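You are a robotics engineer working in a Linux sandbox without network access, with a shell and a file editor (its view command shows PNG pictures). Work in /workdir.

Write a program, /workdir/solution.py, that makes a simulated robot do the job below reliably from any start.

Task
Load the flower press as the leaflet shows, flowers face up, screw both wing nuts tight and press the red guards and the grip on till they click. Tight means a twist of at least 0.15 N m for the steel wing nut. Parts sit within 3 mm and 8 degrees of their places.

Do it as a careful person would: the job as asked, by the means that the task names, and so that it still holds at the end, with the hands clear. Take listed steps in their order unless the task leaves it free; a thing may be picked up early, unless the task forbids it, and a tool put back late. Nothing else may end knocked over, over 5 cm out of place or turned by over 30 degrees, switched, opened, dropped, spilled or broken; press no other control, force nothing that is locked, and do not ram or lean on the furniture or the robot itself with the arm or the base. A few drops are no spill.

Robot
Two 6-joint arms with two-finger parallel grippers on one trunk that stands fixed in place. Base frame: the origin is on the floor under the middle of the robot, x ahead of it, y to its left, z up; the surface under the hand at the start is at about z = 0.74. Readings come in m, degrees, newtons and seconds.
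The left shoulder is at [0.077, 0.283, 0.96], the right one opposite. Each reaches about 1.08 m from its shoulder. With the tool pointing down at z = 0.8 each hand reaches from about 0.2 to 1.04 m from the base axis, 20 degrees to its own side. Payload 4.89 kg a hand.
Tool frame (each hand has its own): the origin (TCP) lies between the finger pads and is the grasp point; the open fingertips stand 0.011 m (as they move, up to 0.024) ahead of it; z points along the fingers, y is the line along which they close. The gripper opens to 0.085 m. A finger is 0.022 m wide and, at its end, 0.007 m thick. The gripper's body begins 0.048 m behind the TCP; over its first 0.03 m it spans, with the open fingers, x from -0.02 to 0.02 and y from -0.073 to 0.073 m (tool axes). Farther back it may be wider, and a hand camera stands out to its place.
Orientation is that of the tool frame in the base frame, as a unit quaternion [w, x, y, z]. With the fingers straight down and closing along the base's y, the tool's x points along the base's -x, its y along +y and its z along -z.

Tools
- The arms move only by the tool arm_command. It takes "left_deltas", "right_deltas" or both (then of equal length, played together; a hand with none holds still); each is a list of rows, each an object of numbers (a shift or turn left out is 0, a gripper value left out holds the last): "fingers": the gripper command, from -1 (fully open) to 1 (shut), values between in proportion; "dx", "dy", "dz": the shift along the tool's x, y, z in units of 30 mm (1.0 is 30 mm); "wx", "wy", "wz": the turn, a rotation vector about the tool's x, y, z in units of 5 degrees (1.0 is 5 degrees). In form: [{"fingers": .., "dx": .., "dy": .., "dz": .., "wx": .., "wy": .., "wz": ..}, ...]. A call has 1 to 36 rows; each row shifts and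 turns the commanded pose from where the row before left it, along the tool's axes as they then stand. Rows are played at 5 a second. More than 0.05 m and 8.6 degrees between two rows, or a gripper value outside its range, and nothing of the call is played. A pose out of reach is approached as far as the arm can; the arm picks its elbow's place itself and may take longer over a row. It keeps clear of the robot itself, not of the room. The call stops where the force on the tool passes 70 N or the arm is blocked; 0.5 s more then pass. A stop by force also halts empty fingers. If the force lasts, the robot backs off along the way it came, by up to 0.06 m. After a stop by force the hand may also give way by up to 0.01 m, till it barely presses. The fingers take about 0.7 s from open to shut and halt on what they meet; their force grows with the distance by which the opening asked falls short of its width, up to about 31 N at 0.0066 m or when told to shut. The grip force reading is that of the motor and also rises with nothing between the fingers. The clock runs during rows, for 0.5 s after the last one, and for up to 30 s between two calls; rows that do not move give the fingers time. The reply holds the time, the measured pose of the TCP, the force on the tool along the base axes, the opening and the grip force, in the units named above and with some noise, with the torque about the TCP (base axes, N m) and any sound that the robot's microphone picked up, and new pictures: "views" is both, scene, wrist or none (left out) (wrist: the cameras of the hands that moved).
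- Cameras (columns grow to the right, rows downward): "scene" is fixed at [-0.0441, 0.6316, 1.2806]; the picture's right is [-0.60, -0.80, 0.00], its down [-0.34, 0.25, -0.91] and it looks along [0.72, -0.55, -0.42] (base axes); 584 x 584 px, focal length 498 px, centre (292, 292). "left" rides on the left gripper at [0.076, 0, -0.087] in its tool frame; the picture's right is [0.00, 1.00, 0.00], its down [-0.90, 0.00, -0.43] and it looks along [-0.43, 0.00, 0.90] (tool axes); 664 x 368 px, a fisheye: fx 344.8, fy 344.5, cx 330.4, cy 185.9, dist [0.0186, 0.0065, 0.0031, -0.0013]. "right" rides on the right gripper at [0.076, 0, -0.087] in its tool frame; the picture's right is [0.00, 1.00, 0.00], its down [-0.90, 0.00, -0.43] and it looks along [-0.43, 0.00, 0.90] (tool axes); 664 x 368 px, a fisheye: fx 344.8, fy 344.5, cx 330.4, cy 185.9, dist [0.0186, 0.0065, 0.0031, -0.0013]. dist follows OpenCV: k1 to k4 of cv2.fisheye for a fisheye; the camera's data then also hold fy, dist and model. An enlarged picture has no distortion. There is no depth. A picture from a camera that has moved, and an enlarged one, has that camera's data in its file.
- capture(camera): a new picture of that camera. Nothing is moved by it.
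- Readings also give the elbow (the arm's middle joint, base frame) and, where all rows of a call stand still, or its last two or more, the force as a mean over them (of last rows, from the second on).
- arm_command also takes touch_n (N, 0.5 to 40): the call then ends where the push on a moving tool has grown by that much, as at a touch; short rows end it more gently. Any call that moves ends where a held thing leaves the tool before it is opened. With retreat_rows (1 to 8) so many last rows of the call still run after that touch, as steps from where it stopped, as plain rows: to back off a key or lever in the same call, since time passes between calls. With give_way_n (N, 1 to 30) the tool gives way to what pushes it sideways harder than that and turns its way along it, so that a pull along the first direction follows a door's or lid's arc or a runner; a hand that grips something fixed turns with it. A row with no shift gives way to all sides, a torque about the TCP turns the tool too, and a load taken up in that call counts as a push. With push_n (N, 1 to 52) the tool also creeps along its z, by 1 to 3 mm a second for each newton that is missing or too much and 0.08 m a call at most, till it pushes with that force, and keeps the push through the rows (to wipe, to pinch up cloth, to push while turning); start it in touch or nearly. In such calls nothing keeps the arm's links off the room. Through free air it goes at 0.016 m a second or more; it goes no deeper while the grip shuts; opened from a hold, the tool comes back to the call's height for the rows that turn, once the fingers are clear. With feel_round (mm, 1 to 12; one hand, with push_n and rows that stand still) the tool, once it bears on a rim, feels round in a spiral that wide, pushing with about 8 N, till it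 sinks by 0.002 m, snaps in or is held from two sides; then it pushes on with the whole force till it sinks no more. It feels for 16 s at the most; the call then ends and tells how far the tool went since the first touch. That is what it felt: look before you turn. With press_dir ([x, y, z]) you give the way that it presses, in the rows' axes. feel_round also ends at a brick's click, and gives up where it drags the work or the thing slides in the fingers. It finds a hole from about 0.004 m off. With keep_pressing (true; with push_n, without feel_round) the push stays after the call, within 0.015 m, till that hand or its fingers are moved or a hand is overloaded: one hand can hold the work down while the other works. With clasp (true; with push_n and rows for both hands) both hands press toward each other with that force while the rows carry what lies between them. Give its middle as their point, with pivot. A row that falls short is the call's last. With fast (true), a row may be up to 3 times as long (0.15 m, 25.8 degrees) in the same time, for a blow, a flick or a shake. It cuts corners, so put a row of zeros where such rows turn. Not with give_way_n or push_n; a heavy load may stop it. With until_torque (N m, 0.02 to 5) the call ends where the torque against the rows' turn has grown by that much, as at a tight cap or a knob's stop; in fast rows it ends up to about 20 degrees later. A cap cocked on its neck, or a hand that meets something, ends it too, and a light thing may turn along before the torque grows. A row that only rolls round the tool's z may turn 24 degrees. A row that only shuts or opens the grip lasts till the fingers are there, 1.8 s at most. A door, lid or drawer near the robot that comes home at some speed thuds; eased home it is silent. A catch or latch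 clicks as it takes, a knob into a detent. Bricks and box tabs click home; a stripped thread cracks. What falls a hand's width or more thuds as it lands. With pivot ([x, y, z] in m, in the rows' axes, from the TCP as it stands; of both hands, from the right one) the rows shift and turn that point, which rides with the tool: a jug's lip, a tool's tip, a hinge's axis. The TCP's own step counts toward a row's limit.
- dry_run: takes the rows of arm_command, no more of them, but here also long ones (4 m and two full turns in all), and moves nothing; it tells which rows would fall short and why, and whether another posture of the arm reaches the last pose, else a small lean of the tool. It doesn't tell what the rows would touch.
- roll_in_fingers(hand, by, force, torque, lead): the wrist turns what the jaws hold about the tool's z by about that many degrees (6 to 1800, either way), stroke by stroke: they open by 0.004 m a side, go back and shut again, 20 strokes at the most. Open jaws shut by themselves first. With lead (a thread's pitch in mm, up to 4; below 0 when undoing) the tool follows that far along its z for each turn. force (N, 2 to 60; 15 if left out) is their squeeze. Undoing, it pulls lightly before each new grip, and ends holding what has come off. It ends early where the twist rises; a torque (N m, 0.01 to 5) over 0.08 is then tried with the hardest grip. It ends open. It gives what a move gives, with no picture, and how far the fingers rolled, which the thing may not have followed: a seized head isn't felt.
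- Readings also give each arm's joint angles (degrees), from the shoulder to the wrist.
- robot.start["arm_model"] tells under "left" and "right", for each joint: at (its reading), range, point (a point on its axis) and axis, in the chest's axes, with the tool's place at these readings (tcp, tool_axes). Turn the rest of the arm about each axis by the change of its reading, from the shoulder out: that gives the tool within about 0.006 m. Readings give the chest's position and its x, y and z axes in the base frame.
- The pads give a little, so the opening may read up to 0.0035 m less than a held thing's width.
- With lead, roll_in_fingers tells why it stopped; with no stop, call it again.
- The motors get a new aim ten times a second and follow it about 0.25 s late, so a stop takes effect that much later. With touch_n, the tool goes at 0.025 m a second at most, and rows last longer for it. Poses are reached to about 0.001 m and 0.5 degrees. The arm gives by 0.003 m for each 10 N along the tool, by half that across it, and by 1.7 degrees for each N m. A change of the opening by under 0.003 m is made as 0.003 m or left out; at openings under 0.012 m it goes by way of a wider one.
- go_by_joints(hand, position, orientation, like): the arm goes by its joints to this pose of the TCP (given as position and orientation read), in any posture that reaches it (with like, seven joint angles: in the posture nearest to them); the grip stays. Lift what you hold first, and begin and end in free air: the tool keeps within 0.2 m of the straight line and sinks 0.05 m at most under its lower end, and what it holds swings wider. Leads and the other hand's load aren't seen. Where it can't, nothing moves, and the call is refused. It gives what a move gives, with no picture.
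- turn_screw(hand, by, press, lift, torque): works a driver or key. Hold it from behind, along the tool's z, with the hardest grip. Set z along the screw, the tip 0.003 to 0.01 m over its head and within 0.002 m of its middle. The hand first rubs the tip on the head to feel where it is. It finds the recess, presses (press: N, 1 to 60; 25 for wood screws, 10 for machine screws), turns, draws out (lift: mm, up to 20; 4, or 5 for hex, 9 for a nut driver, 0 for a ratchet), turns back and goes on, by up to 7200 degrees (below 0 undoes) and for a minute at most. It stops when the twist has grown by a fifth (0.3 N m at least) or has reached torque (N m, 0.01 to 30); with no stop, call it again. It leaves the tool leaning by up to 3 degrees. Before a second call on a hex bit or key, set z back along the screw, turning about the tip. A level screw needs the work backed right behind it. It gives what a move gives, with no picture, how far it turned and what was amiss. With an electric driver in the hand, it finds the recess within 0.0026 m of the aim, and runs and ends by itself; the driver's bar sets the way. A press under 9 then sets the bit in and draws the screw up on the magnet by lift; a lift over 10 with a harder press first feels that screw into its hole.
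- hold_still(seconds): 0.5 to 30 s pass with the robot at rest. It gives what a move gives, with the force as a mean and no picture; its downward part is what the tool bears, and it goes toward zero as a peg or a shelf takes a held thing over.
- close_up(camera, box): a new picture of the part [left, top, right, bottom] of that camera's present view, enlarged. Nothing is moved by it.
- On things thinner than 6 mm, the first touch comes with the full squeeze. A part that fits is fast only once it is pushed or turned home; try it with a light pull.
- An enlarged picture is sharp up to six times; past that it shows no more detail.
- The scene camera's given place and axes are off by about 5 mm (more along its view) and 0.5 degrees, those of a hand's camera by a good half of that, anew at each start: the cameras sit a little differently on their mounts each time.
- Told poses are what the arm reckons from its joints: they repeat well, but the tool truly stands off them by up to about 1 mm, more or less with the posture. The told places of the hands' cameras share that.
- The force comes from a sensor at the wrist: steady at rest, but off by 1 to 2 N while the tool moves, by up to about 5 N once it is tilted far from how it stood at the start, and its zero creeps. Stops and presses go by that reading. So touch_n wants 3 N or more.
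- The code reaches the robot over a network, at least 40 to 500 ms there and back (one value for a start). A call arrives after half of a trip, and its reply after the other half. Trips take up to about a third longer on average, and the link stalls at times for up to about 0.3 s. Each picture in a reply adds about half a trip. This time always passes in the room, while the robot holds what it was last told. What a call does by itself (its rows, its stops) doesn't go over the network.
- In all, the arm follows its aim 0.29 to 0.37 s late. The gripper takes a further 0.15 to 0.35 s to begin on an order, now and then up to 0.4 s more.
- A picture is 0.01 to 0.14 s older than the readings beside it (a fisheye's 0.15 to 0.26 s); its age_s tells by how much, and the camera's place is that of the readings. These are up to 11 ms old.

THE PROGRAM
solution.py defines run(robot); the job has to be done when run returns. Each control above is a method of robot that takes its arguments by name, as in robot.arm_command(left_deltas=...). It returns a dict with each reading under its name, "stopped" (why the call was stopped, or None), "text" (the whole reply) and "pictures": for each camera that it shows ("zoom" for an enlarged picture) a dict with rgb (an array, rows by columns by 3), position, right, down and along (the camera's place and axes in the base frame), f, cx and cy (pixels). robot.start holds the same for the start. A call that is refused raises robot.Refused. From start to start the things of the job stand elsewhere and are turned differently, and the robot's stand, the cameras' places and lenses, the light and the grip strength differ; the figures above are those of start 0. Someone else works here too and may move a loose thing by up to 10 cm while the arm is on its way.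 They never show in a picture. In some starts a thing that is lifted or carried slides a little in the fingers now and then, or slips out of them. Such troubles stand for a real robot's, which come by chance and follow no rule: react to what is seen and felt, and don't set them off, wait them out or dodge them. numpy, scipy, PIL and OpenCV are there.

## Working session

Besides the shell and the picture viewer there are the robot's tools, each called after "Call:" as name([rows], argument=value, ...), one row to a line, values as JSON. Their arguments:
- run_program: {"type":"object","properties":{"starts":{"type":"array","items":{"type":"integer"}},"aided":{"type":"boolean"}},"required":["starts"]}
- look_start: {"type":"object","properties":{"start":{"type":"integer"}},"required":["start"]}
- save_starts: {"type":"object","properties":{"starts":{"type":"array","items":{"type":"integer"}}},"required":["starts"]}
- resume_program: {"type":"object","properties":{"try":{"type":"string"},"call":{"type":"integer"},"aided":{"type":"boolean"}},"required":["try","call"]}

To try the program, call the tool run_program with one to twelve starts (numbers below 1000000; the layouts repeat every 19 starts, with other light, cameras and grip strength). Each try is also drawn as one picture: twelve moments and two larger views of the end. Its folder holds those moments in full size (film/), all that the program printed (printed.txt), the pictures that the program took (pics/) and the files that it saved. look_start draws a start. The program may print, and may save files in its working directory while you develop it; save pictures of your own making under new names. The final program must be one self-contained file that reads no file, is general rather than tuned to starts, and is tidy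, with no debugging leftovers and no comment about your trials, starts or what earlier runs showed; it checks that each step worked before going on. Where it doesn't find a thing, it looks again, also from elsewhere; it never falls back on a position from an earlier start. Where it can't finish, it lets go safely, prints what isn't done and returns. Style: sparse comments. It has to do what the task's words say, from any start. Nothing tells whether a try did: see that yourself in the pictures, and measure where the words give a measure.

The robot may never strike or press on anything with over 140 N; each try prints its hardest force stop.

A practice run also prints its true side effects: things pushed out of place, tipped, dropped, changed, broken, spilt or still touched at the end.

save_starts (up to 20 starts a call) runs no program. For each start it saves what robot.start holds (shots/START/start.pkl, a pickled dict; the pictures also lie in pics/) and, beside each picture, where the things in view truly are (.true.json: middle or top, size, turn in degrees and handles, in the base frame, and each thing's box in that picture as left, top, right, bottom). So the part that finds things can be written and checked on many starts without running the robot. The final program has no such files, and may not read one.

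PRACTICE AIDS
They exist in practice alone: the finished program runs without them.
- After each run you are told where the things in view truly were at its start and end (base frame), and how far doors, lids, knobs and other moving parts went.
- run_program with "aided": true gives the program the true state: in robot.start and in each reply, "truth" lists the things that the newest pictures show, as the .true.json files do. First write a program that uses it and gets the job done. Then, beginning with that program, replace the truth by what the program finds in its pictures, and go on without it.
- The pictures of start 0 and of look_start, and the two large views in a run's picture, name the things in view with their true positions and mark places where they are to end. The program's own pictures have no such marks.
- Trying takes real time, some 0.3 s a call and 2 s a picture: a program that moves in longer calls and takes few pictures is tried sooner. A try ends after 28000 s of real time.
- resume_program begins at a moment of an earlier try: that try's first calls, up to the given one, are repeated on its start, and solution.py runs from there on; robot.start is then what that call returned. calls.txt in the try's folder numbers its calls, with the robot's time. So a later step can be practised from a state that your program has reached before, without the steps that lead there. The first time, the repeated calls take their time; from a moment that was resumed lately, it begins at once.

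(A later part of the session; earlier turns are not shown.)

```bash
cd /workdir; cat src/a_geo.py src/f_arm.py
```

```text
"""Loads the flower press, tightens its wing nuts and presses on the guards and the grip."""
import copy
import itertools
from collections import Counter, namedtuple
from functools import cache, cached_property

import cv2
import numpy as np
from scipy import ndimage
from scipy.spatial import ConvexHull
from scipy.spatial.distance import cdist
from scipy.spatial.transform import Rotation

MM = 0.001
X, Y, Z = np.eye(3)
TABLE = 0.74


def unit(v):
    v = np.asarray(v, float)
    return v / (np.linalg.norm(v, axis=-1, keepdims=True) + 1e-12)


def turn(axis, degrees):
    return Rotation.from_rotvec(unit(axis) * np.radians(degrees)).as_matrix()


def swing(a, b):
    """The shortest turn that takes direction a to direction b."""
    return turn(np.cross(a, b), angle(a, b))


def angle(a, b):
    return np.degrees(np.arccos(np.clip(unit(a) @ unit(b), -1, 1)))


def wrap(degrees, period=360):
    return (degrees + period / 2) % period - period / 2


def heading(v):
    return np.degrees(np.arctan2(v[1], v[0]))


def without(v, axis):
    """The direction of v without its part along this axis."""
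    return unit(v - axis * (v @ axis))


def apart(a, b):
    return float(np.linalg.norm(np.asarray(a)[:2] - np.asarray(b)[:2]))


class Pose:
    def __init__(self, p=(0, 0, 0), R=None):
        self.p = np.array(p, float)
        self.R = np.eye(3) if R is None else np.array(R, float)

    def __mul__(self, other):
        return Pose(self(other.p), self.R @ other.R)

    def __call__(self, points):
        return np.asarray(points, float) @ self.R.T + self.p

    def inverse(self):
        return Pose(-self.R.T @ self.p, self.R.T)

    def shifted(self, by):
        return Pose(self.p + by, self.R)

    def nudged(self, step):
        """Moved by three millimetre and three degree values along and about its own axes."""
        return self * Pose(np.asarray(step[:3]) * MM, Rotation.from_rotvec(np.radians(step[3:])).as_matrix())


def axes(y, z):
    return np.stack([np.cross(y, z), y, z], 1)


def downward(yaw=0.0, tilt=0.0):
    """Tool axes with the fingers down; a positive tilt swings them toward the camera's side."""
    return turn(Z, yaw) @ np.diag([-1.0, 1.0, -1.0]) @ turn(Y, tilt)


# ---------------------------------------------------------------- one arm

SHOULDER = np.array([0.06, 0.42, 0.96])
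LONGEST, ROLL_RANGE = 0.805, 163


class Trouble(Exception):
    """A step did not work; the job looks again and goes on from what it sees."""


class GiveUp(Exception):
    """The job cannot be finished."""


def lean_and_yaw(R):
    return R[:, 2], heading(-(swing(-Z, R[:, 2]).T @ R)[:, 0])


def vantage(point, distance, yaw, tilt):
    """The tool pose from which the camera sees the point just clear of the fingers."""
    R = downward(yaw, tilt)
    return Pose(point - distance * R @ CAMERA_MOUNT.R @ turn(X, 8) @ Z - R @ CAMERA_MOUNT.p, R)


class Arm:
    def __init__(self, robot, name):
        self.robot, self.name = robot, name
        self.side = 1 if name == 'left' else -1
        self.shoulder = SHOULDER * [1, self.side, 1]
        self.rest = Pose([0.5, 0.5 * self.side, 1.0], downward())
        self.lens = robot.start['pictures'][name]
        self.camera_error, self.bias = np.zeros(6), np.zeros(3)
        self.load, self.clicked = None, False
        self.read(robot.start)
        self.aim = self.pose

    def read(self, reply):
        get = lambda key: reply[f'{self.name}_{key}']
        w, x, y, z = get('orientation')
        self.pose = Pose(get('position') + self.bias, Rotation.from_quat([x, y, z, w]).as_matrix())
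        self.force, self.moment, self.opening = get('contact_force'), get('moment'), get('grip_width')
        self.clicked |= any(line.startswith('heard') and ('snap' in line or 'click' in line)
                            for line in reply.get('text', '').split('\n'))
        self.reply = reply

    @property
    def carried(self):
        return self.load.at(self.pose * self.load.pose)

    def wrist(self, pose):
        """The wrist's middle, the way out from the shoulder, and the way of the wrist's first link."""
        z = pose.R[:, 2]
        middle = pose.p - 0.242 * z
        x, y, _ = middle - self.shoulder
        azimuth = np.arctan2(y, x) + self.side * np.arcsin(min(1, 0.134 / np.hypot(x, y)))
        out = np.array([np.cos(azimuth), np.sin(azimuth), 0])
        link = (z @ out) * Z - z[2] * out
        return middle, out, link / np.sqrt(link @ link)

    def posture(self, pose):
        """How far the arm is stretched, the wrist's roll and the arm's heading at this pose."""
        middle, out, link = self.wrist(pose)
        span, (x, y, _) = middle - 0.1 * link - self.shoulder, link @ pose.R
        return np.hypot(span @ out, span[2]), heading((-x, y)), heading(out)

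    def joints(self, pose):
        """Middles of balls of 6 cm radius that cover the wrist and the forearm's end."""
        middle, out, link = self.wrist(pose)
        bend = middle - 0.1 * link
        forearm = bend + 0.127 * self.side * np.cross(Z, out)
        return np.array([middle + 0.07 * pose.R[:, 2], middle, bend, (bend + forearm) / 2, forearm,
                         forearm - 0.1 * out, forearm - 0.2 * out])

    def cloud(self):
        hand = [self.pose(box(*b)) for b in gripper_boxes(self.opening)]
        return np.vstack(hand + [joint + 0.06 * unit(box(*[(-1, 0, 1)] * 3)) for joint in self.joints(self.pose)])

    def strain(self, pose, reserve=0.0):
        """The cost of standing at this pose; infinite where the arm cannot."""
        (stretch, roll, _), across = self.posture(pose), -pose.p[1] * self.side
        if not 0.25 < stretch < LONGEST - reserve or abs(roll) > ROLL_RANGE or across > 0.22:
            return np.inf
        return 10 * max(0, stretch - 0.76) + abs(roll) / 400 + 2 * max(0, across)

    def drawn_in(self, pose):
        stretch, _, azimuth = self.posture(pose)
        return pose.shifted(turn(Z, azimuth) @ X * 1.1 * min(0, LONGEST + 0.005 - stretch))

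    def path(self, start, goal, step=0.04, degrees=8):
        """Poses along a straight line, turning the way that the wrist's range allows."""
        ends = []
        for pose in (start, goal):
            lean, yaw = lean_and_yaw(pose.R)
            _, roll, azimuth = self.posture(pose)
            ends.append((lean, azimuth - roll + wrap(yaw - azimuth + roll)))
        (lean0, yaw0), (lean1, yaw1) = ends
        leaning = angle(lean0, lean1)
        spin = np.hypot(leaning, abs(yaw1 - yaw0) + leaning * angle(lean0, -Z) / 100)
        count = int(np.ceil(max(np.linalg.norm(goal.p - start.p) / step, spin / degrees, 1e-6)))
        return [Pose(start.p + t * (goal.p - start.p),
                     swing(-Z, turn(np.cross(lean0, lean1), t * leaning) @ lean0) @ downward(yaw0 + t * (yaw1 - yaw0)))
                for t in np.arange(1, count + 1) / count]

    def follow(self, poses, opening=None, still=1, **options):
        """Plays the poses as rows. Tells whether the arm stopped early."""
        rows, first, poses = [], self.aim, list(poses)
        poses += poses[-1:] * still
        for a, b in zip([self.aim] + poses, poses):
            d = a.inverse() * b
            values = np.concatenate([d.p / 0.03, np.degrees(Rotation.from_matrix(d.R).as_rotvec()) / 5])
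            rows.append(dict(zip(('dx', 'dy', 'dz', 'wx', 'wy', 'wz'), np.round(values, 6).tolist())))
        if opening is not None:
            rows[0]['fingers'] = float(np.clip(1 - 2 * opening / 0.085, -1, 1))
        for i in range(0, len(rows), 36):
            self.read(self.robot.arm_command(**{self.name + '_deltas': rows[i:i + 36]}, **options))
            if self.reply['stopped']:
                break
        stopped = bool(self.reply['stopped'])
        self.aim = self.pose if stopped or 'push_n' in options else poses[-1]
        if stopped and 'touch_n' in options:
            near = min(poses, key=lambda pose: np.linalg.norm(pose.p - self.pose.p))
            way = unit(poses[-1].p - first.p)
            self.aim = near.shifted(way * (way @ (self.pose.p - near.p)))
        if self.load and ('left the tool' in str(self.reply['stopped']) or self.opening < 0.004):
            raise Trouble(f'the {self.load.name} slipped out')
        return stopped

    def move(self, goal):
        return self.follow(self.path(self.aim, goal))

    def feel(self, goal, newtons=4, slow=0.012):
        """Goes toward the goal, the last part slowly. Tells whether it touched something."""
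        way = goal.p - self.aim.p
        near = goal.shifted(-unit(way) * min(slow, np.linalg.norm(way)))
        return self.follow(self.path(self.aim, near, 0.005) + self.path(near, goal, 0.0015), touch_n=newtons)

    def push(self, newtons, poses=None, **options):
        """Presses straight down, at rest or along these poses."""
        down = (self.aim.R.T @ -Z).tolist()
        return self.follow(poses or [self.aim] * 5, push_n=newtons, press_dir=down, **options)

    def turning(self, degrees, about, step=5):
        """Poses of a clockwise turn about the upright through this point."""
        turns = np.linspace(0, degrees, int(np.ceil(abs(degrees) / step)) + 1)[1:]
        return [Pose(about, turn(-Z, t)) * Pose(-about) * self.aim for t in turns]

    def settle(self, goal):
        """Moves to the goal and corrects what the arm misses it by."""
        for tolerance in (0.45, 0.55, 0.65, 0.75, 0.85, 1.5):
            if self.move(goal):
                break
            spin = np.degrees(Rotation.from_matrix(goal.R.T @ self.pose.R).as_rotvec())
            shift = self.pose.p - goal.p
            shifted = max(np.hypot(*shift[:2]), abs(shift[2]) / 1.5) > tolerance * MM
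            turned = max(abs(spin[2]) * 2, np.hypot(*spin[:2])) > tolerance
            if not (shifted or turned):
                return
            self.aim = Pose(self.pose.p if shifted else goal.p, self.pose.R if turned else goal.R)
        raise Trouble(f'the {self.name} hand does not come to its place')

    def grip(self, opening):
        self.load = None
        self.follow([self.aim], opening, still=0)
        return self.opening

    def look(self, at=None, width=1.0):
        """An enlarged picture about this point, some width metres across."""
        centre, half = np.array([332.0, 184.0]), 184
        camera = self.pose * CAMERA_MOUNT
        if at is not None:
            lens = View(dict(self.lens, position=camera.p, **dict(zip(('right', 'down', 'along'), camera.R.T))), self.camera_error)
            half = int(np.clip(lens.f * width / 2 / np.linalg.norm(at - camera.p), 56, 184))
            centre = np.clip(lens.project(at), half, [664 - half, 368 - half]).round()
        reply = self.robot.close_up(camera=self.name, box=[int(v) for v in (*(centre - half), *(centre + half))])
        picture = reply['pictures']['zoom']
        offset = picture['position'] - camera.p
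        self.bias, self.pose, self.aim = self.bias + offset, self.pose.shifted(offset), self.aim.shifted(offset)
        return prepare(View(picture, self.camera_error, self.pose, self.opening))
```

```bash
cd /workdir; cat src/g_plan.py; diff src/g_plan.py src_039/g_plan.py
```

```text
# ---------------------------------------------------------------- planning (gaps and depths in mm)

Hold = namedtuple('Hold', 'width z deepest least lean drop')
HOLDS = {'sheet': Hold(45, 2, 7, 0.5, 36, 25), 'top': Hold(48, 6, 6, 0, 36, 25), 'base': Hold(56, 10, 7, 0, 0, 0),
         'washer': Hold(24, 2.5, 5.5, 0.7, 36, 7), 'nut': Hold(38, 13, 7, 3, 4, 3), 'guard': Hold(14, 9, 5, 1, 25, 3),
         'grip': Hold(28, 26, 7, 2, 56, 3)}
LEANS = (0, 10, -10, 20, -20, 35, -35, 45, -45, 55, -55)
SPARE = 10
NOTHING = np.zeros((0, 3))
STANDOFF = Pose(-Z * 0.04)

Grasp = namedtuple('Grasp', 'cost held depth')
Place = namedtuple('Place', 'cost pose rise lean drop spin')
Move = namedtuple('Move', 'cost arm grasp place drop')


def height_of(pose, boxes):
    return (pose.p[2] - TABLE) / MM + (boxes * pose.R[2][:, None]).min(2).sum(1).min()


def bounds(shape):
    return np.array([np.stack([piece.min(0), piece.max(0)], 1) for piece in shape.pieces + shape.screens]) / MM


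class Space:
    """Obstacles as points; rails and unknown lumps, which fingers had better avoid; and grasps that have failed."""

    def __init__(self, clouds, rails=NOTHING, lumps=NOTHING, failed=()):
        self.known, self.rails, self.lumps, self.failed = np.vstack(clouds), rails, lumps, failed
        self.points = np.vstack([self.known, lumps])

    def gap(self, pose, boxes, points=None):
        points = self.points if points is None else points
        local = pose.inverse()(points[points[:, 2] > TABLE + (height_of(pose, boxes) - 25) * MM]) / MM
        local = local[((local > boxes.min((0, 2)) - 25) & (local < boxes.max((0, 2)) + 25)).all(1)]
        outside = np.maximum(np.maximum(boxes[:, None, :, 0] - local, local - boxes[:, None, :, 1]), 0)
        return np.sqrt((outside ** 2).sum(2).min(initial=625))

    def room(self, arm, tool, opening):
        """The gap between the arm and anything else; beyond the fingers 6 mm more are kept."""
        boxes, joints = gripper_boxes(opening), arm.joints(tool)
        near = self.points[self.points[:, 2] > joints[:, 2].min() - 0.09]
        wrist = min(joints[:, 2].min() - TABLE, cdist(joints, near).min(initial=1)) / MM - 60
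        body = min(self.gap(tool, boxes[:3]), height_of(tool, boxes[:3]), wrist)
        return min(body - 6, self.gap(tool, boxes[3:], self.known), height_of(tool, boxes[3:]) + 4)

    def free(self, arm, tool, opening, margin):
        if arm.load:
            pose, boxes = tool * arm.load.pose, bounds(arm.load.shape)
            if min(self.gap(pose, boxes), height_of(pose, boxes) - 12) < margin:
                return False
        return self.room(arm, tool, opening) >= margin and height_of(tool, gripper_boxes(opening)) >= margin + 12

    def route(self, arm, goal, opening):
        """Three legs of poses that go up, across and down, no higher than is needed."""
        start = arm.aim
        for margin in (12, 4):
            for floor in min(start.p[2], goal.p[2]) + np.arange(0, 0.3, 0.02):
                over = [arm.drawn_in(pose.shifted(Z * max(0, floor - pose.p[2]))) for pose in (start, goal)]
                across = [arm.drawn_in(pose) for pose in over[:1] + arm.path(*over, step=0.02)]
                if all(self.free(arm, pose, opening, margin) for pose in across):
                    legs = [arm.path(start, over[0]), map(arm.drawn_in, arm.path(*over, 0.036)), arm.path(over[1], goal)]
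                    return [leg + leg[-1:] for leg in map(list, legs)]
        raise Trouble(f'the {arm.name} hand finds no free way')


def closing_axes(thing):
    length, side, axis = thing.pose.R.T
    if thing.kind in BOARDS:
        level = unit(np.cross(Z, length)) * np.sign(axis[2])
        return [side] + [unit(side + level), level] * bool(angle(side, level) > 4)
    if thing.kind == 'nut':
        return [length]
    if abs(axis[2]) > 0.98:
        return [without(turn(Z, yaw) @ X, axis) for yaw in range(0, 180, 15)]
    return [turn(axis, degrees) @ unit(np.cross(axis, Z)) for degrees in (0, -12, 12)]


def pad_point(depth, down, width):
    """The middle of the line across the pad that lies this far above its lowest corner."""
    x = np.sign(down[0]) * (11 - min(22, depth / max(abs(down[0]), 1e-6)) / 2)
    back = (depth + max(0, depth - 22 * abs(down[0]))) / down[2] / 2
    return np.array([x * MM, 0, finger_reach(width * MM) - back * MM])


def grasps(thing):
    """Ways to take a thing, each with the thing's pose in the tool frame."""
    hold, (length, _, axis), board = HOLDS[thing.kind], thing.pose.R.T, thing.kind in BOARDS
    up = axis if board or thing.kind == 'washer' else Z
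    fingers = gripper_boxes((hold.width + SPARE) * MM)[3:]
    for y, flip, lean in itertools.product(closing_axes(thing), (1, -1), LEANS):
        R = axes(y * flip, turn(y, lean) @ without(-up, y))
        down, uneven = R.T @ without(-up, y), hold.width / 2 * abs(y @ up) * board
        for rank, offset in enumerate((10, -10, 30, -30, 50) if board else (0,)):
            contact = thing.pose(Z * hold.z * MM) - length * np.sign(length @ R[:, 0]) * offset * MM
            tool = lambda depth: Pose(contact - R @ pad_point(depth + uneven, down, hold.width), R)
            deepest = hold.deepest - max(0, 0.7 - height_of(tool(hold.deepest), fingers))
            for depth in {deepest, min(deepest, hold.least + 2.7)} if deepest >= hold.least else ():
                cost = (abs(lean) + angle(R[:, 2], -Z)) / 50 + 0.15 * rank + 0.1 * uneven + 0.2 * (hold.deepest - depth)
                for shift in (0, -3, 3):
                    yield Grasp(cost + abs(shift) / 6, Pose(Y * shift * MM) * tool(depth).inverse() * thing.pose, depth)


def place_strain(arm, place, held):
    tool = place.pose * held.inverse()
    if angle(tool.R[:, 2], -Z) > place.lean or arm.posture(tool)[1] + place.spin > ROLL_RANGE:
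        return np.inf
    return place.cost + arm.strain(tool) + arm.strain(tool.shifted(Z * place.rise)) / 2


def release_height(arm, place, held, width, space):
    """How far above its place the thing has to be let go for the hand to stay clear, or None."""
    def clear(drop):
        tool = place.pose.shifted(Z * drop * MM) * held.inverse()
        return height_of(tool, gripper_boxes(width * MM)) > 0 and all(
            space.room(arm, tool, opening * MM) >= 1 for opening in (width + SPARE, width))

    return next(filter(clear, range(place.drop + 1))) if clear(place.drop) else None


def plan(arms, thing, places, before, after):
    """The cheapest way to bring the thing to one of the places, or None. The spaces are with and without it."""
    width, best = HOLDS[thing.kind].width, Move(np.inf, None, None, None, None)
    upright = places[0].pose.R[2] if places else Z
    picks = [(grasp.cost + arm.strain(tool) + arm.strain((tool * STANDOFF).shifted(Z * 0.01)) / 2, arm, grasp, tool)
             for grasp in grasps(thing) if places and angle(grasp.held.R @ upright, -Z) <= places[0].lean
             for tool in [thing.pose * grasp.held.inverse()] for arm in arms]
    for cost, arm, grasp, tool in sorted(picks, key=lambda pick: pick[0]):
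        if cost + min(place.cost for place in places) >= best.cost:
            break
        room = before.room(arm, tool, (width + SPARE) * MM)
        if room < 1:
            continue
        hand = gripper_boxes((width + SPARE) * MM)
        cost += 0.3 * max(0, 4 - room) + 0.3 * (before.gap(tool, hand, before.rails) < 2) + 2 * (before.gap(tool, hand, before.lumps) < 1)
        cost += 1.5 * sum(apart(tool.p, p.p) < 0.012 and angle(tool.R[:, 2], p.R[:, 2]) < 8 and
                          abs(tool.R[:, 1] @ p.R[:, 1]) > 0.93 for p in before.failed)
        held = Pose(-Y * grasp.held(thing.shape.middle)[1]) * grasp.held
        options = [(cost + place_strain(arm, place, held), place) for place in places if cost + place.cost < best.cost]
        for total, place in sorted(options, key=lambda option: option[0])[:60]:
            drop = release_height(arm, place, held, width, after) if total < best.cost else None
            if drop is not None and total + 0.06 * drop < best.cost:
                best = Move(total + 0.06 * drop, arm, grasp, place, drop)
    return best if best.arm else None


def over_press(press, x, height, R=downward()):
    return Pose(press.pose([x * MM, 0, height * MM]), R)


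@cache
def hold_downs(end):
    """Costs and poses of shut fingers that press on the top board, clear of the nut at this end."""
    x, found = end * STUD_X, []
    fittings = Space([skin(lathe((12, STACK_TOP), (20, 80), (20, 94), (3, STUD_TOP), x=x)) + Z * TABLE])
    tips = box((-11, 11), (-7.5, 7.5), (finger_reach(0) / MM,))
    for side, lean, bearing, roll in itertools.product((-1, 1), (30, 42, 54), (45, 65, 85, 105), range(0, 360, 45)):
        R = turn(Z, 90 * (1 - end) + side * end * bearing) @ downward(0, lean) @ turn(Z, roll)
        corners = tips @ R.T
        lowest = corners[corners[:, 2] < corners[:, 2].min() + MM].mean(0)
        for along in range(45, 15, -4):
            tool = Pose(np.array([end * along, side * 15, STACK_TOP]) * MM - lowest, R)
            if fittings.gap(tool.shifted(Z * TABLE), gripper_boxes(0)) > 5:
                found.append((lean / 60 + (45 - along) / 40 + 0.15 * (roll % 180 > 0), tool))
                break
    return found


def teams(arms, press, x, space, reserve=0.0):
    """Ways to tighten the nut at x, best first: the turning arm, the other arm and where that holds the press down."""
    found, low, high = [], over_press(press, x, 95), over_press(press, x, 140)
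    rings = [(56, z) for z in range(70, 340, 10)] + [(100, z) for z in range(163, 215, 10)]
    swept = Space([lathe(*rings) + press.pose([x * MM, 0, 0])])
    for (cost, hold), (worker, helper) in itertools.product(hold_downs(-np.sign(x)), (arms, arms[::-1])):
        hold = press.pose * hold
        cost += worker.strain(high, reserve) + helper.strain(hold, reserve) + helper.strain(hold * STANDOFF, reserve)
        if cost < np.inf:
            gap = min(cdist(helper.joints(hold), worker.joints(low)).min() / MM - 120, 2 * swept.room(helper, hold, 0) + 20)
            found += [(cost + max(0, 60 - gap) / 15, worker, helper, hold)] * bool(gap > 30)
    return (team[1:] for team in sorted(found, key=lambda team: team[0]) if space.room(team[2], team[3], 0) >= 1)


def handy(arms, press, reserve=0.0):
    """Whether both hands reach the press's middle, and one of them each stud from straight above."""
    reaches = lambda arm, *where: arm.strain(over_press(press, *where), reserve) < np.inf
    leaning = [turn(press.pose.R[:, 1], lean) @ downward() for lean in (0, 20, -20)]
    return (all(any(reaches(arm, x, 152) for arm in arms) for x in (-STUD_X, 0, STUD_X)) and
            all(any(reaches(arm, 0, 135, R) for R in leaning) for arm in arms))
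5,8c5,8
< Hold = namedtuple('Hold', 'width z deepest least lean drop')
< HOLDS = {'sheet': Hold(45, 2, 7, 0.5, 36, 25), 'top': Hold(48, 6, 6, 0, 36, 25), 'base': Hold(56, 10, 7, 0, 0, 0),
<          'washer': Hold(24, 2.5, 5.5, 0.7, 36, 7), 'nut': Hold(38, 13, 7, 3, 4, 3), 'guard': Hold(14, 9, 5, 1, 25, 3),
<          'grip': Hold(28, 26, 7, 2, 56, 3)}
---
> Hold = namedtuple('Hold', 'width z deepest least lean')
> HOLDS = {'sheet': Hold(45, 2, 7, 0.5, 36), 'top': Hold(48, 6, 6, 0, 36), 'base': Hold(56, 10, 7, 0, 0),
>          'washer': Hold(24, 2.5, 3.3, 0.7, 36), 'nut': Hold(38, 13, 6.5, 3, 4), 'guard': Hold(14, 9, 5, 1, 25),
>          'grip': Hold(28, 26, 7, 2, 56)}
99,101c99,101
<             deepest = hold.deepest - max(0, 0.7 - height_of(tool(hold.deepest), fingers))
<             for depth in {deepest, min(deepest, hold.least + 2.7)} if deepest >= hold.least else ():
<                 cost = (abs(lean) + angle(R[:, 2], -Z)) / 50 + 0.15 * rank + 0.1 * uneven + 0.2 * (hold.deepest - depth)
---
>             deepest = hold.deepest - max(0, 1.3 - height_of(tool(hold.deepest), fingers))
>             for depth in {deepest, min(deepest, hold.least + 2)} if deepest >= hold.least else ():
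>                 cost = (abs(lean) + angle(R[:, 2], -Z)) / 50 + 0.15 * rank + 0.1 * uneven + 0.15 * (hold.deepest - depth)
137c137
<         cost += 0.3 * max(0, 4 - room) + 0.3 * (before.gap(tool, hand, before.rails) < 2) + 2 * (before.gap(tool, hand, before.lumps) < 1)
---
>         cost += 0.3 * max(0, 4 - room) + 0.5 * (before.gap(tool, hand, before.rails) < 2) + 2 * (before.gap(tool, hand, before.lumps) < 1)
154,167c154,163
< def hold_downs(end):
<     """Costs and poses of shut fingers that press on the top board, clear of the nut at this end."""
<     x, found = end * STUD_X, []
<     fittings = Space([skin(lathe((12, STACK_TOP), (20, 80), (20, 94), (3, STUD_TOP), x=x)) + Z * TABLE])
<     tips = box((-11, 11), (-7.5, 7.5), (finger_reach(0) / MM,))
<     for side, lean, bearing, roll in itertools.product((-1, 1), (30, 42, 54), (45, 65, 85, 105), range(0, 360, 45)):
<         R = turn(Z, 90 * (1 - end) + side * end * bearing) @ downward(0, lean) @ turn(Z, roll)
<         corners = tips @ R.T
<         lowest = corners[corners[:, 2] < corners[:, 2].min() + MM].mean(0)
<         for along in range(45, 15, -4):
<             tool = Pose(np.array([end * along, side * 15, STACK_TOP]) * MM - lowest, R)
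<             if fittings.gap(tool.shifted(Z * TABLE), gripper_boxes(0)) > 5:
<                 found.append((lean / 60 + (45 - along) / 40 + 0.15 * (roll % 180 > 0), tool))
<                 break
---
> def stop_poses(end):
>     """Costs and poses of shut fingers beside this end of the stack, on the side to which tightening turns it."""
>     found, gap = [], Space([skin(slab(157, 48.5, STACK_TOP, 2)) + Z, SHAPES['base'].cloud + Z]).gap
>     for lean, bearing, roll in itertools.product((25, 35, 45), range(-25, 126, 25), range(0, 360, 45)):
>         z = turn(Z, -bearing) @ turn(Y, lean * end) @ -Z
>         tool = Pose(np.array([65 * end, -30 * end, 42]) * MM - z * finger_reach(0), axes(without(Y, z), z) @ turn(Z, roll))
>         while gap(tool.shifted(Z), gripper_boxes(0)) < 1.5:
>             tool = tool.shifted(-Y * end * MM)
>         slack = abs(tool(Z * finger_reach(0))[1]) / MM - 33
>         found.append(((abs(lean - 35) + abs(bearing - 50) / 2) / 40 + slack / 6, tool))
172c168
<     """Ways to tighten the nut at x, best first: the turning arm, the other arm and where that holds the press down."""
---
>     """Ways to tighten the nut at x, best first: the turning arm, the other arm and its pose as a stop."""
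176,178c172,174
<     for (cost, hold), (worker, helper) in itertools.product(hold_downs(-np.sign(x)), (arms, arms[::-1])):
<         hold = press.pose * hold
<         cost += worker.strain(high, reserve) + helper.strain(hold, reserve) + helper.strain(hold * STANDOFF, reserve)
---
>     for (cost, stop), (worker, helper) in itertools.product(stop_poses(-np.sign(x)), (arms, arms[::-1])):
>         stop = press.pose * stop
>         cost += worker.strain(high, reserve) + helper.strain(stop, reserve) + helper.strain(stop * STANDOFF, reserve)
180,181c176,177
<             gap = min(cdist(helper.joints(hold), worker.joints(low)).min() / MM - 120, 2 * swept.room(helper, hold, 0) + 20)
<             found += [(cost + max(0, 60 - gap) / 15, worker, helper, hold)] * bool(gap > 30)
---
>             gap = min(cdist(helper.joints(stop), worker.joints(low)).min() / MM - 120, 2 * swept.room(helper, stop, 0) + 20)
>             found += [(cost + max(0, 60 - gap) / 15, worker, helper, stop)] * bool(gap > 30)
```

```bash
cd /workdir; sed -n 1,300p src/h_job.py
```

```text
# ---------------------------------------------------------------- the job

Step = namedtuple('Step', 'name x z')
PLATES = ('divider', 'pink', 'divider', 'yellow', 'divider', 'blue', 'divider', 'purple', 'divider', 'top')
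STEPS = [Step(name, 0, BASE_TOP + i * SHEET) for i, name in enumerate(PLATES)]
STEPS += [Step(name, x, z) for name, z in (('washer', STACK_TOP), ('nut', 76), ('guard', 94.5)) for x in (-STUD_X, STUD_X)]
STEPS += [Step('grip', 0, STACK_TOP - 6)]
HOME = {'nut': STACK_TOP + 5, 'guard': 92, 'grip': STACK_TOP - 10}
OPEN, FORK, FORK_OPEN, TIGHT = 0.085, 0.018, 0.046, 0.38
LEVEL = np.eye(3)

SURVEY = [(0.57, 0.42, 15), (0.69, 0.47, 12), (0.76, 0.42, -6), (0.69, 0.27, 12), (0.76, 0.12, -6), (0.69, 0.07, 12), (0.57, 0.12, 15)]
ROUNDABOUT = [(0.25, 0, 22), (0.22, -75, 0), (0.28, -130, -5), (0.25, -30, -22), (0.2, 0, 0), (0.25, 40, -20),
              (0.28, 120, -5), (0.22, 75, 18)]


def kind_of(name):
    return name if name in SHAPES else 'sheet'


class Job:
    def __init__(self, robot):
        self.arms = [Arm(robot, 'left'), Arm(robot, 'right')]
        self.ground, self.press = Ground(), None
        self.things, self.parts, self.failed = [], [], []
        self.todo = list(STEPS)
        self.taken = self.lost = self.offered = None

    # ------------------------------------------------------------ moving about

    def known(self):
        return self.things + [self.press] * bool(self.press)

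    def space(self, but=None, more=()):
        clouds = [thing.cloud() for thing in self.known() if thing is not but]
        return Space([*clouds, self.ground.walls, *more], *map(self.ground.points, (Ground.RAIL, Ground.LUMP)), self.failed)

    def travel(self, arm, goal, opening=None, beside=False):
        """Moves a hand through free air; the other one goes to rest first, unless it is to stay beside it."""
        other = self.arms[arm is self.arms[0]]
        if not beside:
            self.rest(other)
        space = self.space(arm.load and self.taken[0], [other.cloud()])
        if opening is not None and abs(opening - arm.opening) < 0.003:
            opening = None
        for _ in range(2):
            up, across, down = space.route(arm, goal, max(arm.opening, opening or 0))
            if (arm.follow(up + across + down, still=0) if opening is None else
                    arm.follow(up, still=0) or arm.follow(across + down, opening, max(0, 7 - len(across + down)))):
                raise Trouble(f'the {arm.name} hand was stopped on its way')
            if np.linalg.norm(arm.pose.p - goal.p) < 0.004 and np.trace(goal.R.T @ arm.pose.R) > 2.997:
                return
            arm.aim = arm.pose
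        raise Trouble(f'the {arm.name} hand does not come to its place')

    def rest(self, arm):
        if np.linalg.norm(arm.aim.p - arm.rest.p) > 0.01:
            self.travel(arm, arm.rest, beside=True)

    # ------------------------------------------------------------ looking

    def survey(self, arm, shift=(0, 0, 0), yaw=0):
        views = []
        for x, y, tilt in SURVEY:
            R = downward(yaw * arm.side, tilt)
            eye = (np.array([x, y, 1.1]) + shift) * [1, arm.side, 1]
            self.travel(arm, arm.drawn_in(Pose(eye - R @ CAMERA_MOUNT.p, R)), OPEN)
            views.append(arm.look())
        return views

    def views_of(self, point, distance, count=2, width=1.0, but=None):
        """Pictures of the point from sides that differ and from which nothing hides it."""
        space, others = self.space(), self.space(but).points
        others = others[(others[:, 2] > point[2] + 0.008) & (np.linalg.norm(others - point, axis=1) > 0.03)] - point
        options = []
        for arm, yaw, tilt, more in itertools.product(self.arms, range(-90, 91, 30), (-6, -22, -38), (0, 0.04, 0.1)):
            pose = vantage(point, distance + more, heading(point - arm.shoulder) + yaw, tilt)
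            cost = arm.strain(pose) + 12 * more - tilt / 40 - 2 * arm.side * point[1] + 0.3 * (arm.aim.p[0] < 0.51)
            if cost < np.inf:
                ray = unit(pose(CAMERA_MOUNT.p) - point)
                hidden = np.linalg.norm(np.cross(others, ray), axis=1).min(initial=1) < 0.015
                options.append((cost + 2 * hidden, arm, pose, ray))
        views, rays = [], []
        while options and len(views) < count:
            options.sort(key=lambda o: -o[0] - sum(2 * max(0, 1 - angle(o[3], ray) / 40) + 5 * (o[1] is not arm) for ray in rays))
            _, chosen, pose, ray = options.pop()
            if space.free(chosen, pose, OPEN, 10):
                arm = chosen
                self.travel(arm, pose, OPEN)
                views.append(arm.look(point, width))
                rays.append(ray)
        return views

    def inspect(self, thing):
        size = thing.shape.size.max()
        views = self.views_of(thing.middle, 0.15 + size / 2, width=size + 0.09, but=thing)
        return bool(views) and examine(thing, views) and thing.name != 'blank'

    def confirm(self, thing):
        """Looks at a known thing from close by, and forgets it if it is not there."""
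        middle = thing.middle
        if not self.inspect(thing):
            self.things.remove(thing)
            self.lost = middle
        return thing in self.things

    def missing(self):
        return Counter(step.name for step in self.todo) - Counter(thing.name for thing in self.things)

    def adopt(self, candidates, close_by):
        """Adds the best of the candidates to the known things, as far as such things are missing."""
        for thing in sorted(candidates, key=lambda thing: -thing.quality):
            present = self.known() + [part.at(self.press.pose * part.pose) for part in self.parts]
            new = lambda: self.missing()[thing.name] and not any(coincide(thing, other) for other in present)
            if new() and (not close_by or self.inspect(thing) and new()):
                self.things.append(thing)

    def search(self, views, levels, close_by=True, whole=False):
        kinds = {kind_of(name) for name in self.missing()}
        self.adopt(find_boards(kinds & set(BOARDS), views, [TABLE + level * MM for level in levels]), close_by)
        if kinds - set(BOARDS):
            spots = lumps(views, level_grid((0.75, 0), 0.68, TABLE + 0.009, 0.002), self.known())
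            spots = [spot for spot in spots if lookup(self.ground.table, self.ground.cells(spot))][:40]
            spots += list(self.press.pose(box(range(-45, 46, 15), (-10, 10), (STACK_TOP + 7,)))) * (len(self.parts) >= len(PLATES))
            self.adopt(find_small(sorted(kinds - set(BOARDS)), views, spots), close_by)
        self.ground.update(views, self.known(), whole)

    def calibrate(self, arm, views):
        """Finds how the hand's camera sits, from pictures taken round some sheets."""
        for attempt in range(3):
            sheets = [thing for thing in find_boards(['sheet'], views, [TABLE + 0.014]) if thing.name != 'blank']
            if sheets:
                middle = min(sheets, key=lambda t: apart(t.middle, (0.68, 0.3 * arm.side)) + angle(t.pose.R[:, 2], Z) / 100).middle
                for distance, yaw, tilt in ROUNDABOUT:
                    pose = vantage(middle, distance, yaw, tilt)
                    if arm.strain(pose) < np.inf and self.space().free(arm, pose, OPEN, 12):
                        self.travel(arm, pose, OPEN)
                        views = views + [arm.look()]
                if calibrate(sorted(sheets, key=lambda t: apart(t.middle, middle))[:3], views) > 0.5:
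                    return
            arm.camera_error[:] = 0
            views = self.survey(arm, (-0.02 * attempt, 0.03, 0))
        raise Trouble(f'the {arm.name} camera could not be calibrated')

    def look_around(self):
        """Calibrates both cameras and finds the press and its parts."""
        views = []
        for arm in self.arms:
            own = self.survey(arm)
            self.things = find_boards(['base'], own, [TABLE + 0.014])
            self.calibrate(arm, own)
            views += own
        self.things = []
        for attempt in range(3):
            bases = find_boards(['base'], views, [TABLE + 0.014])
            if bases:
                self.press = bases[0]
                self.adopt(find_boards(['sheet', 'top'], views, [TABLE + 0.014]), False)
                self.ground.update(views, self.known(), True)
                self.search(views, (), False, True)
                return
            views = self.survey_anew(attempt)
        raise Trouble('the base of the press was not found')

    def survey_anew(self, attempt):
        shift, yaw = (((0.03, 0.05, -0.03), -15), ((-0.04, -0.05, -0.05), 20), ((0, 0.1, 0), 0))[attempt % 3]
        return [view for arm in self.arms for view in self.survey(arm, shift, yaw)]

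    def look_for_lost(self):
        """Looks round the place where a thing went missing, then over the whole table."""
        point, self.lost = np.array([*self.lost[:2], TABLE + 0.02]), None
        wanted = sum(self.missing().values())
        views = self.views_of(point, 0.33, 4, but=self.press)
        self.search(views, (14, 50, 95) if apart(point, self.press.middle) < 0.2 else (14,))
        if sum(self.missing().values()) >= wanted:
            self.search(self.survey_anew(0), (14,))

    def choose(self, things, step):
        """The one that was last handled, else the one that is easiest to bring to the step's seat."""
        def effort(thing):
            move = self.plan(thing, self.seats(step)) if len(things) > 1 else None
            return (move.cost if move else 20) + 3 * apart(thing.middle, self.press.middle)

        return self.taken[0] if self.taken and self.taken[0] in things else min(things, key=effort)

    def fetch(self, step):
        """A thing for this step whose pose has just been taken from close by."""
        name = step.name
        for attempt in range(6):
            if self.lost is not None:
                self.look_for_lost()
            named = [thing for thing in self.things if thing.name == name]
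            if not named:
                self.search(self.survey_anew(attempt + 1), (14, 50))
                continue
            thing = self.choose(named, step)
            if self.confirm(thing) and thing.name == name:
                return thing
        raise GiveUp(f'no {name} can be found')

    def fit_press(self, views):
        pose, quality = fit(self.press.shape, self.press.pose, views, (3, 3, 1, 0.05, 0.05, 3))
        if quality > 0.45:
            self.press.pose = Pose(pose.p, turn(Z, heading(pose.R[:, 0])))
        return quality > 0.45

    def see_press(self, views=None):
        """Takes the press's pose anew, and looks further afield if it has been moved."""
        centre = lambda: self.press.pose(Z * 0.045)
        views = views or self.views_of(centre(), 0.24, but=self.press)
        for attempt in range(3):
            if self.fit_press(views):
                return
            wide = self.survey_anew(attempt) if attempt else self.views_of(centre(), 0.36, 3, but=self.press)
            self.press.pose = find_press(self.press, self.parts, wide)
            views = self.views_of(centre(), 0.24, but=self.press)
        raise Trouble('the press cannot be found')

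    def see_part(self, step, pose, spread):
        """The step's part in the press's frame if it is seen about at this pose there, else None."""
        part = Thing(kind_of(step.name), pose)
        others = [other for other in self.parts if other.step != step]
        self.press.shape = press_shape(others + [part])
        try:
            views = self.views_of(self.press.pose(part.middle * [0.6, 1, 1]), 0.23, but=self.press)
            self.see_press(views)
        finally:
            self.press.shape = press_shape(self.parts)
        shape = part.shape if part.kind != 'grip' else SHAPES['head']
        guesses = [(self.press.pose * pose * Pose(R=turn(Z, yaw)), (1, 1, spread, 2, 1, 1 if part.kind in BOARDS else 15))
                   for yaw in (range(0, 180, 30) if part.kind == 'nut' else (0,))]
        part.pose, part.quality = best_of(shape, guesses, views)
        if part.quality < SURE[part.kind] - 0.05 or not identify(part, views) or part.name != step.name:
            return None
        part.pose, part.step = self.press.pose.inverse() * part.pose, step
        return part if apart(part.pose.p, pose.p) < 0.003 and angle(part.pose.R[:, 2], Z) < 8 else None

    def note(self, part):
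        self.parts = [other for other in self.parts if other.step != part.step] + [part]
        self.press.shape = press_shape(self.parts)

    def see_load(self, arm, width=1.0):
        """Takes the held thing's pose in the hand anew. Returns the picture, with that thing masked."""
        view, (thing, frame) = arm.look(arm.carried.middle, width), (arm.carried, arm.pose.R)
        pose, quality = fit(thing.shape, thing.pose, [view], (2, 0.7, 1.5, 2, 5, 2), frame=frame)
        if quality < 0.7:
            slid, _ = best_of(thing.shape, [(thing.pose, (s, 1, s, 4, 2.5 * s, 3)) for s in (4, 8, 12)], [view], frame=frame)
            pose, quality = max((pose, quality), (slid, agreement(thing.shape, slid, [view]) - 0.05), key=lambda r: r[1])
        if quality < 0.4:
            raise Trouble(f'the {thing.name} is not seen in the hand')
        arm.load.pose = arm.pose.inverse() * pose
        return masked(view, arm.carried)

    # ------------------------------------------------------------ planning

    def seats(self, step):
        kind = kind_of(step.name)
        flowers = [heading(part.pose.R[:, 0]) for part in self.parts if part.name in FLOWERS]
        yaws = range(0, 360, 180 if kind in BOARDS else 15)
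        if step.name in FLOWERS and flowers:
            yaws = [180 * round(flowers[0] / 180)]
        rise = (STUD_TOP + 15 - step.z) * MM if kind != 'grip' else 0.03
        return [Place(0, self.press.pose * Pose(np.array([step.x, 0, step.z]) * MM, turn(Z, yaw)), rise, HOLDS[kind].lean,
                      25 if kind in BOARDS else 3, 180 * (kind == 'nut')) for yaw in yaws]

    def spots(self, thing, near, rests, margin, step=0.015):
        """Places on bare table for the thing in these attitudes, the nearest first."""
        bare, places = self.ground.bareness([t for t in self.known() if t is not thing]), []
        grid = level_grid(near, 0.3, TABLE, step).reshape(-1, 3)
        for cost, R in rests:
            cloud = SHAPES[thing.kind].cloud @ R.T
            centres = grid[lookup(bare, self.ground.cells(grid)) > margin]
            room = lookup(bare, self.ground.cells(centres[:, None] + cloud[::7])).min(1)
            places += [Place(cost + 12 * apart(p, near) + 40 * max(0, 2 * margin - free), Pose(p - Z * cloud[:, 2].min(), R),
                             0.04, 56, 8 if thing.kind in BOARDS else 5, 0) for p, free in zip(centres, room) if free >= margin]
        return sorted(places, key=lambda place: place.cost)

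    def plan(self, thing, places):
        return plan(self.arms, thing, places, self.space(), self.space(thing))

    def onward(self, thing, places, leads_on, tries=6):
        """The best move to one of the places from which the work can go on."""
        for _ in range(tries):
            move = self.plan(thing, places[:400])
            if not move or leads_on(thing.at(move.place.pose)):
                return move
            places = [place for place in places if apart(place.pose.p, move.place.pose.p) > 0.02]

    def detour(self, thing, seats):
        """A move that sets the thing down where, and how, it is easier to bring to its seat."""
        near = (thing.middle + [0.62, seats[0].pose.p[1], 0]) / 2
        margin = 0.008 if thing.kind in BOARDS else 0.012
        seatable = lambda moved: plan(self.arms, moved, seats, self.space(thing, [moved.cloud()]), self.space(thing))
        move = self.onward(thing, self.spots(thing, near, [(0, turn(Z, yaw)) for yaw in YAWS], margin), seatable)
        if move or thing.kind in BOARDS:
            return move
        places = self.spots(thing, near, [(0, lying(yaw)) for yaw in (-130, -90, -50)], 0.02)
        return self.plan(thing, [place for place in places if apart(place.pose.p, thing.pose.p) > 0.03][:400])
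```

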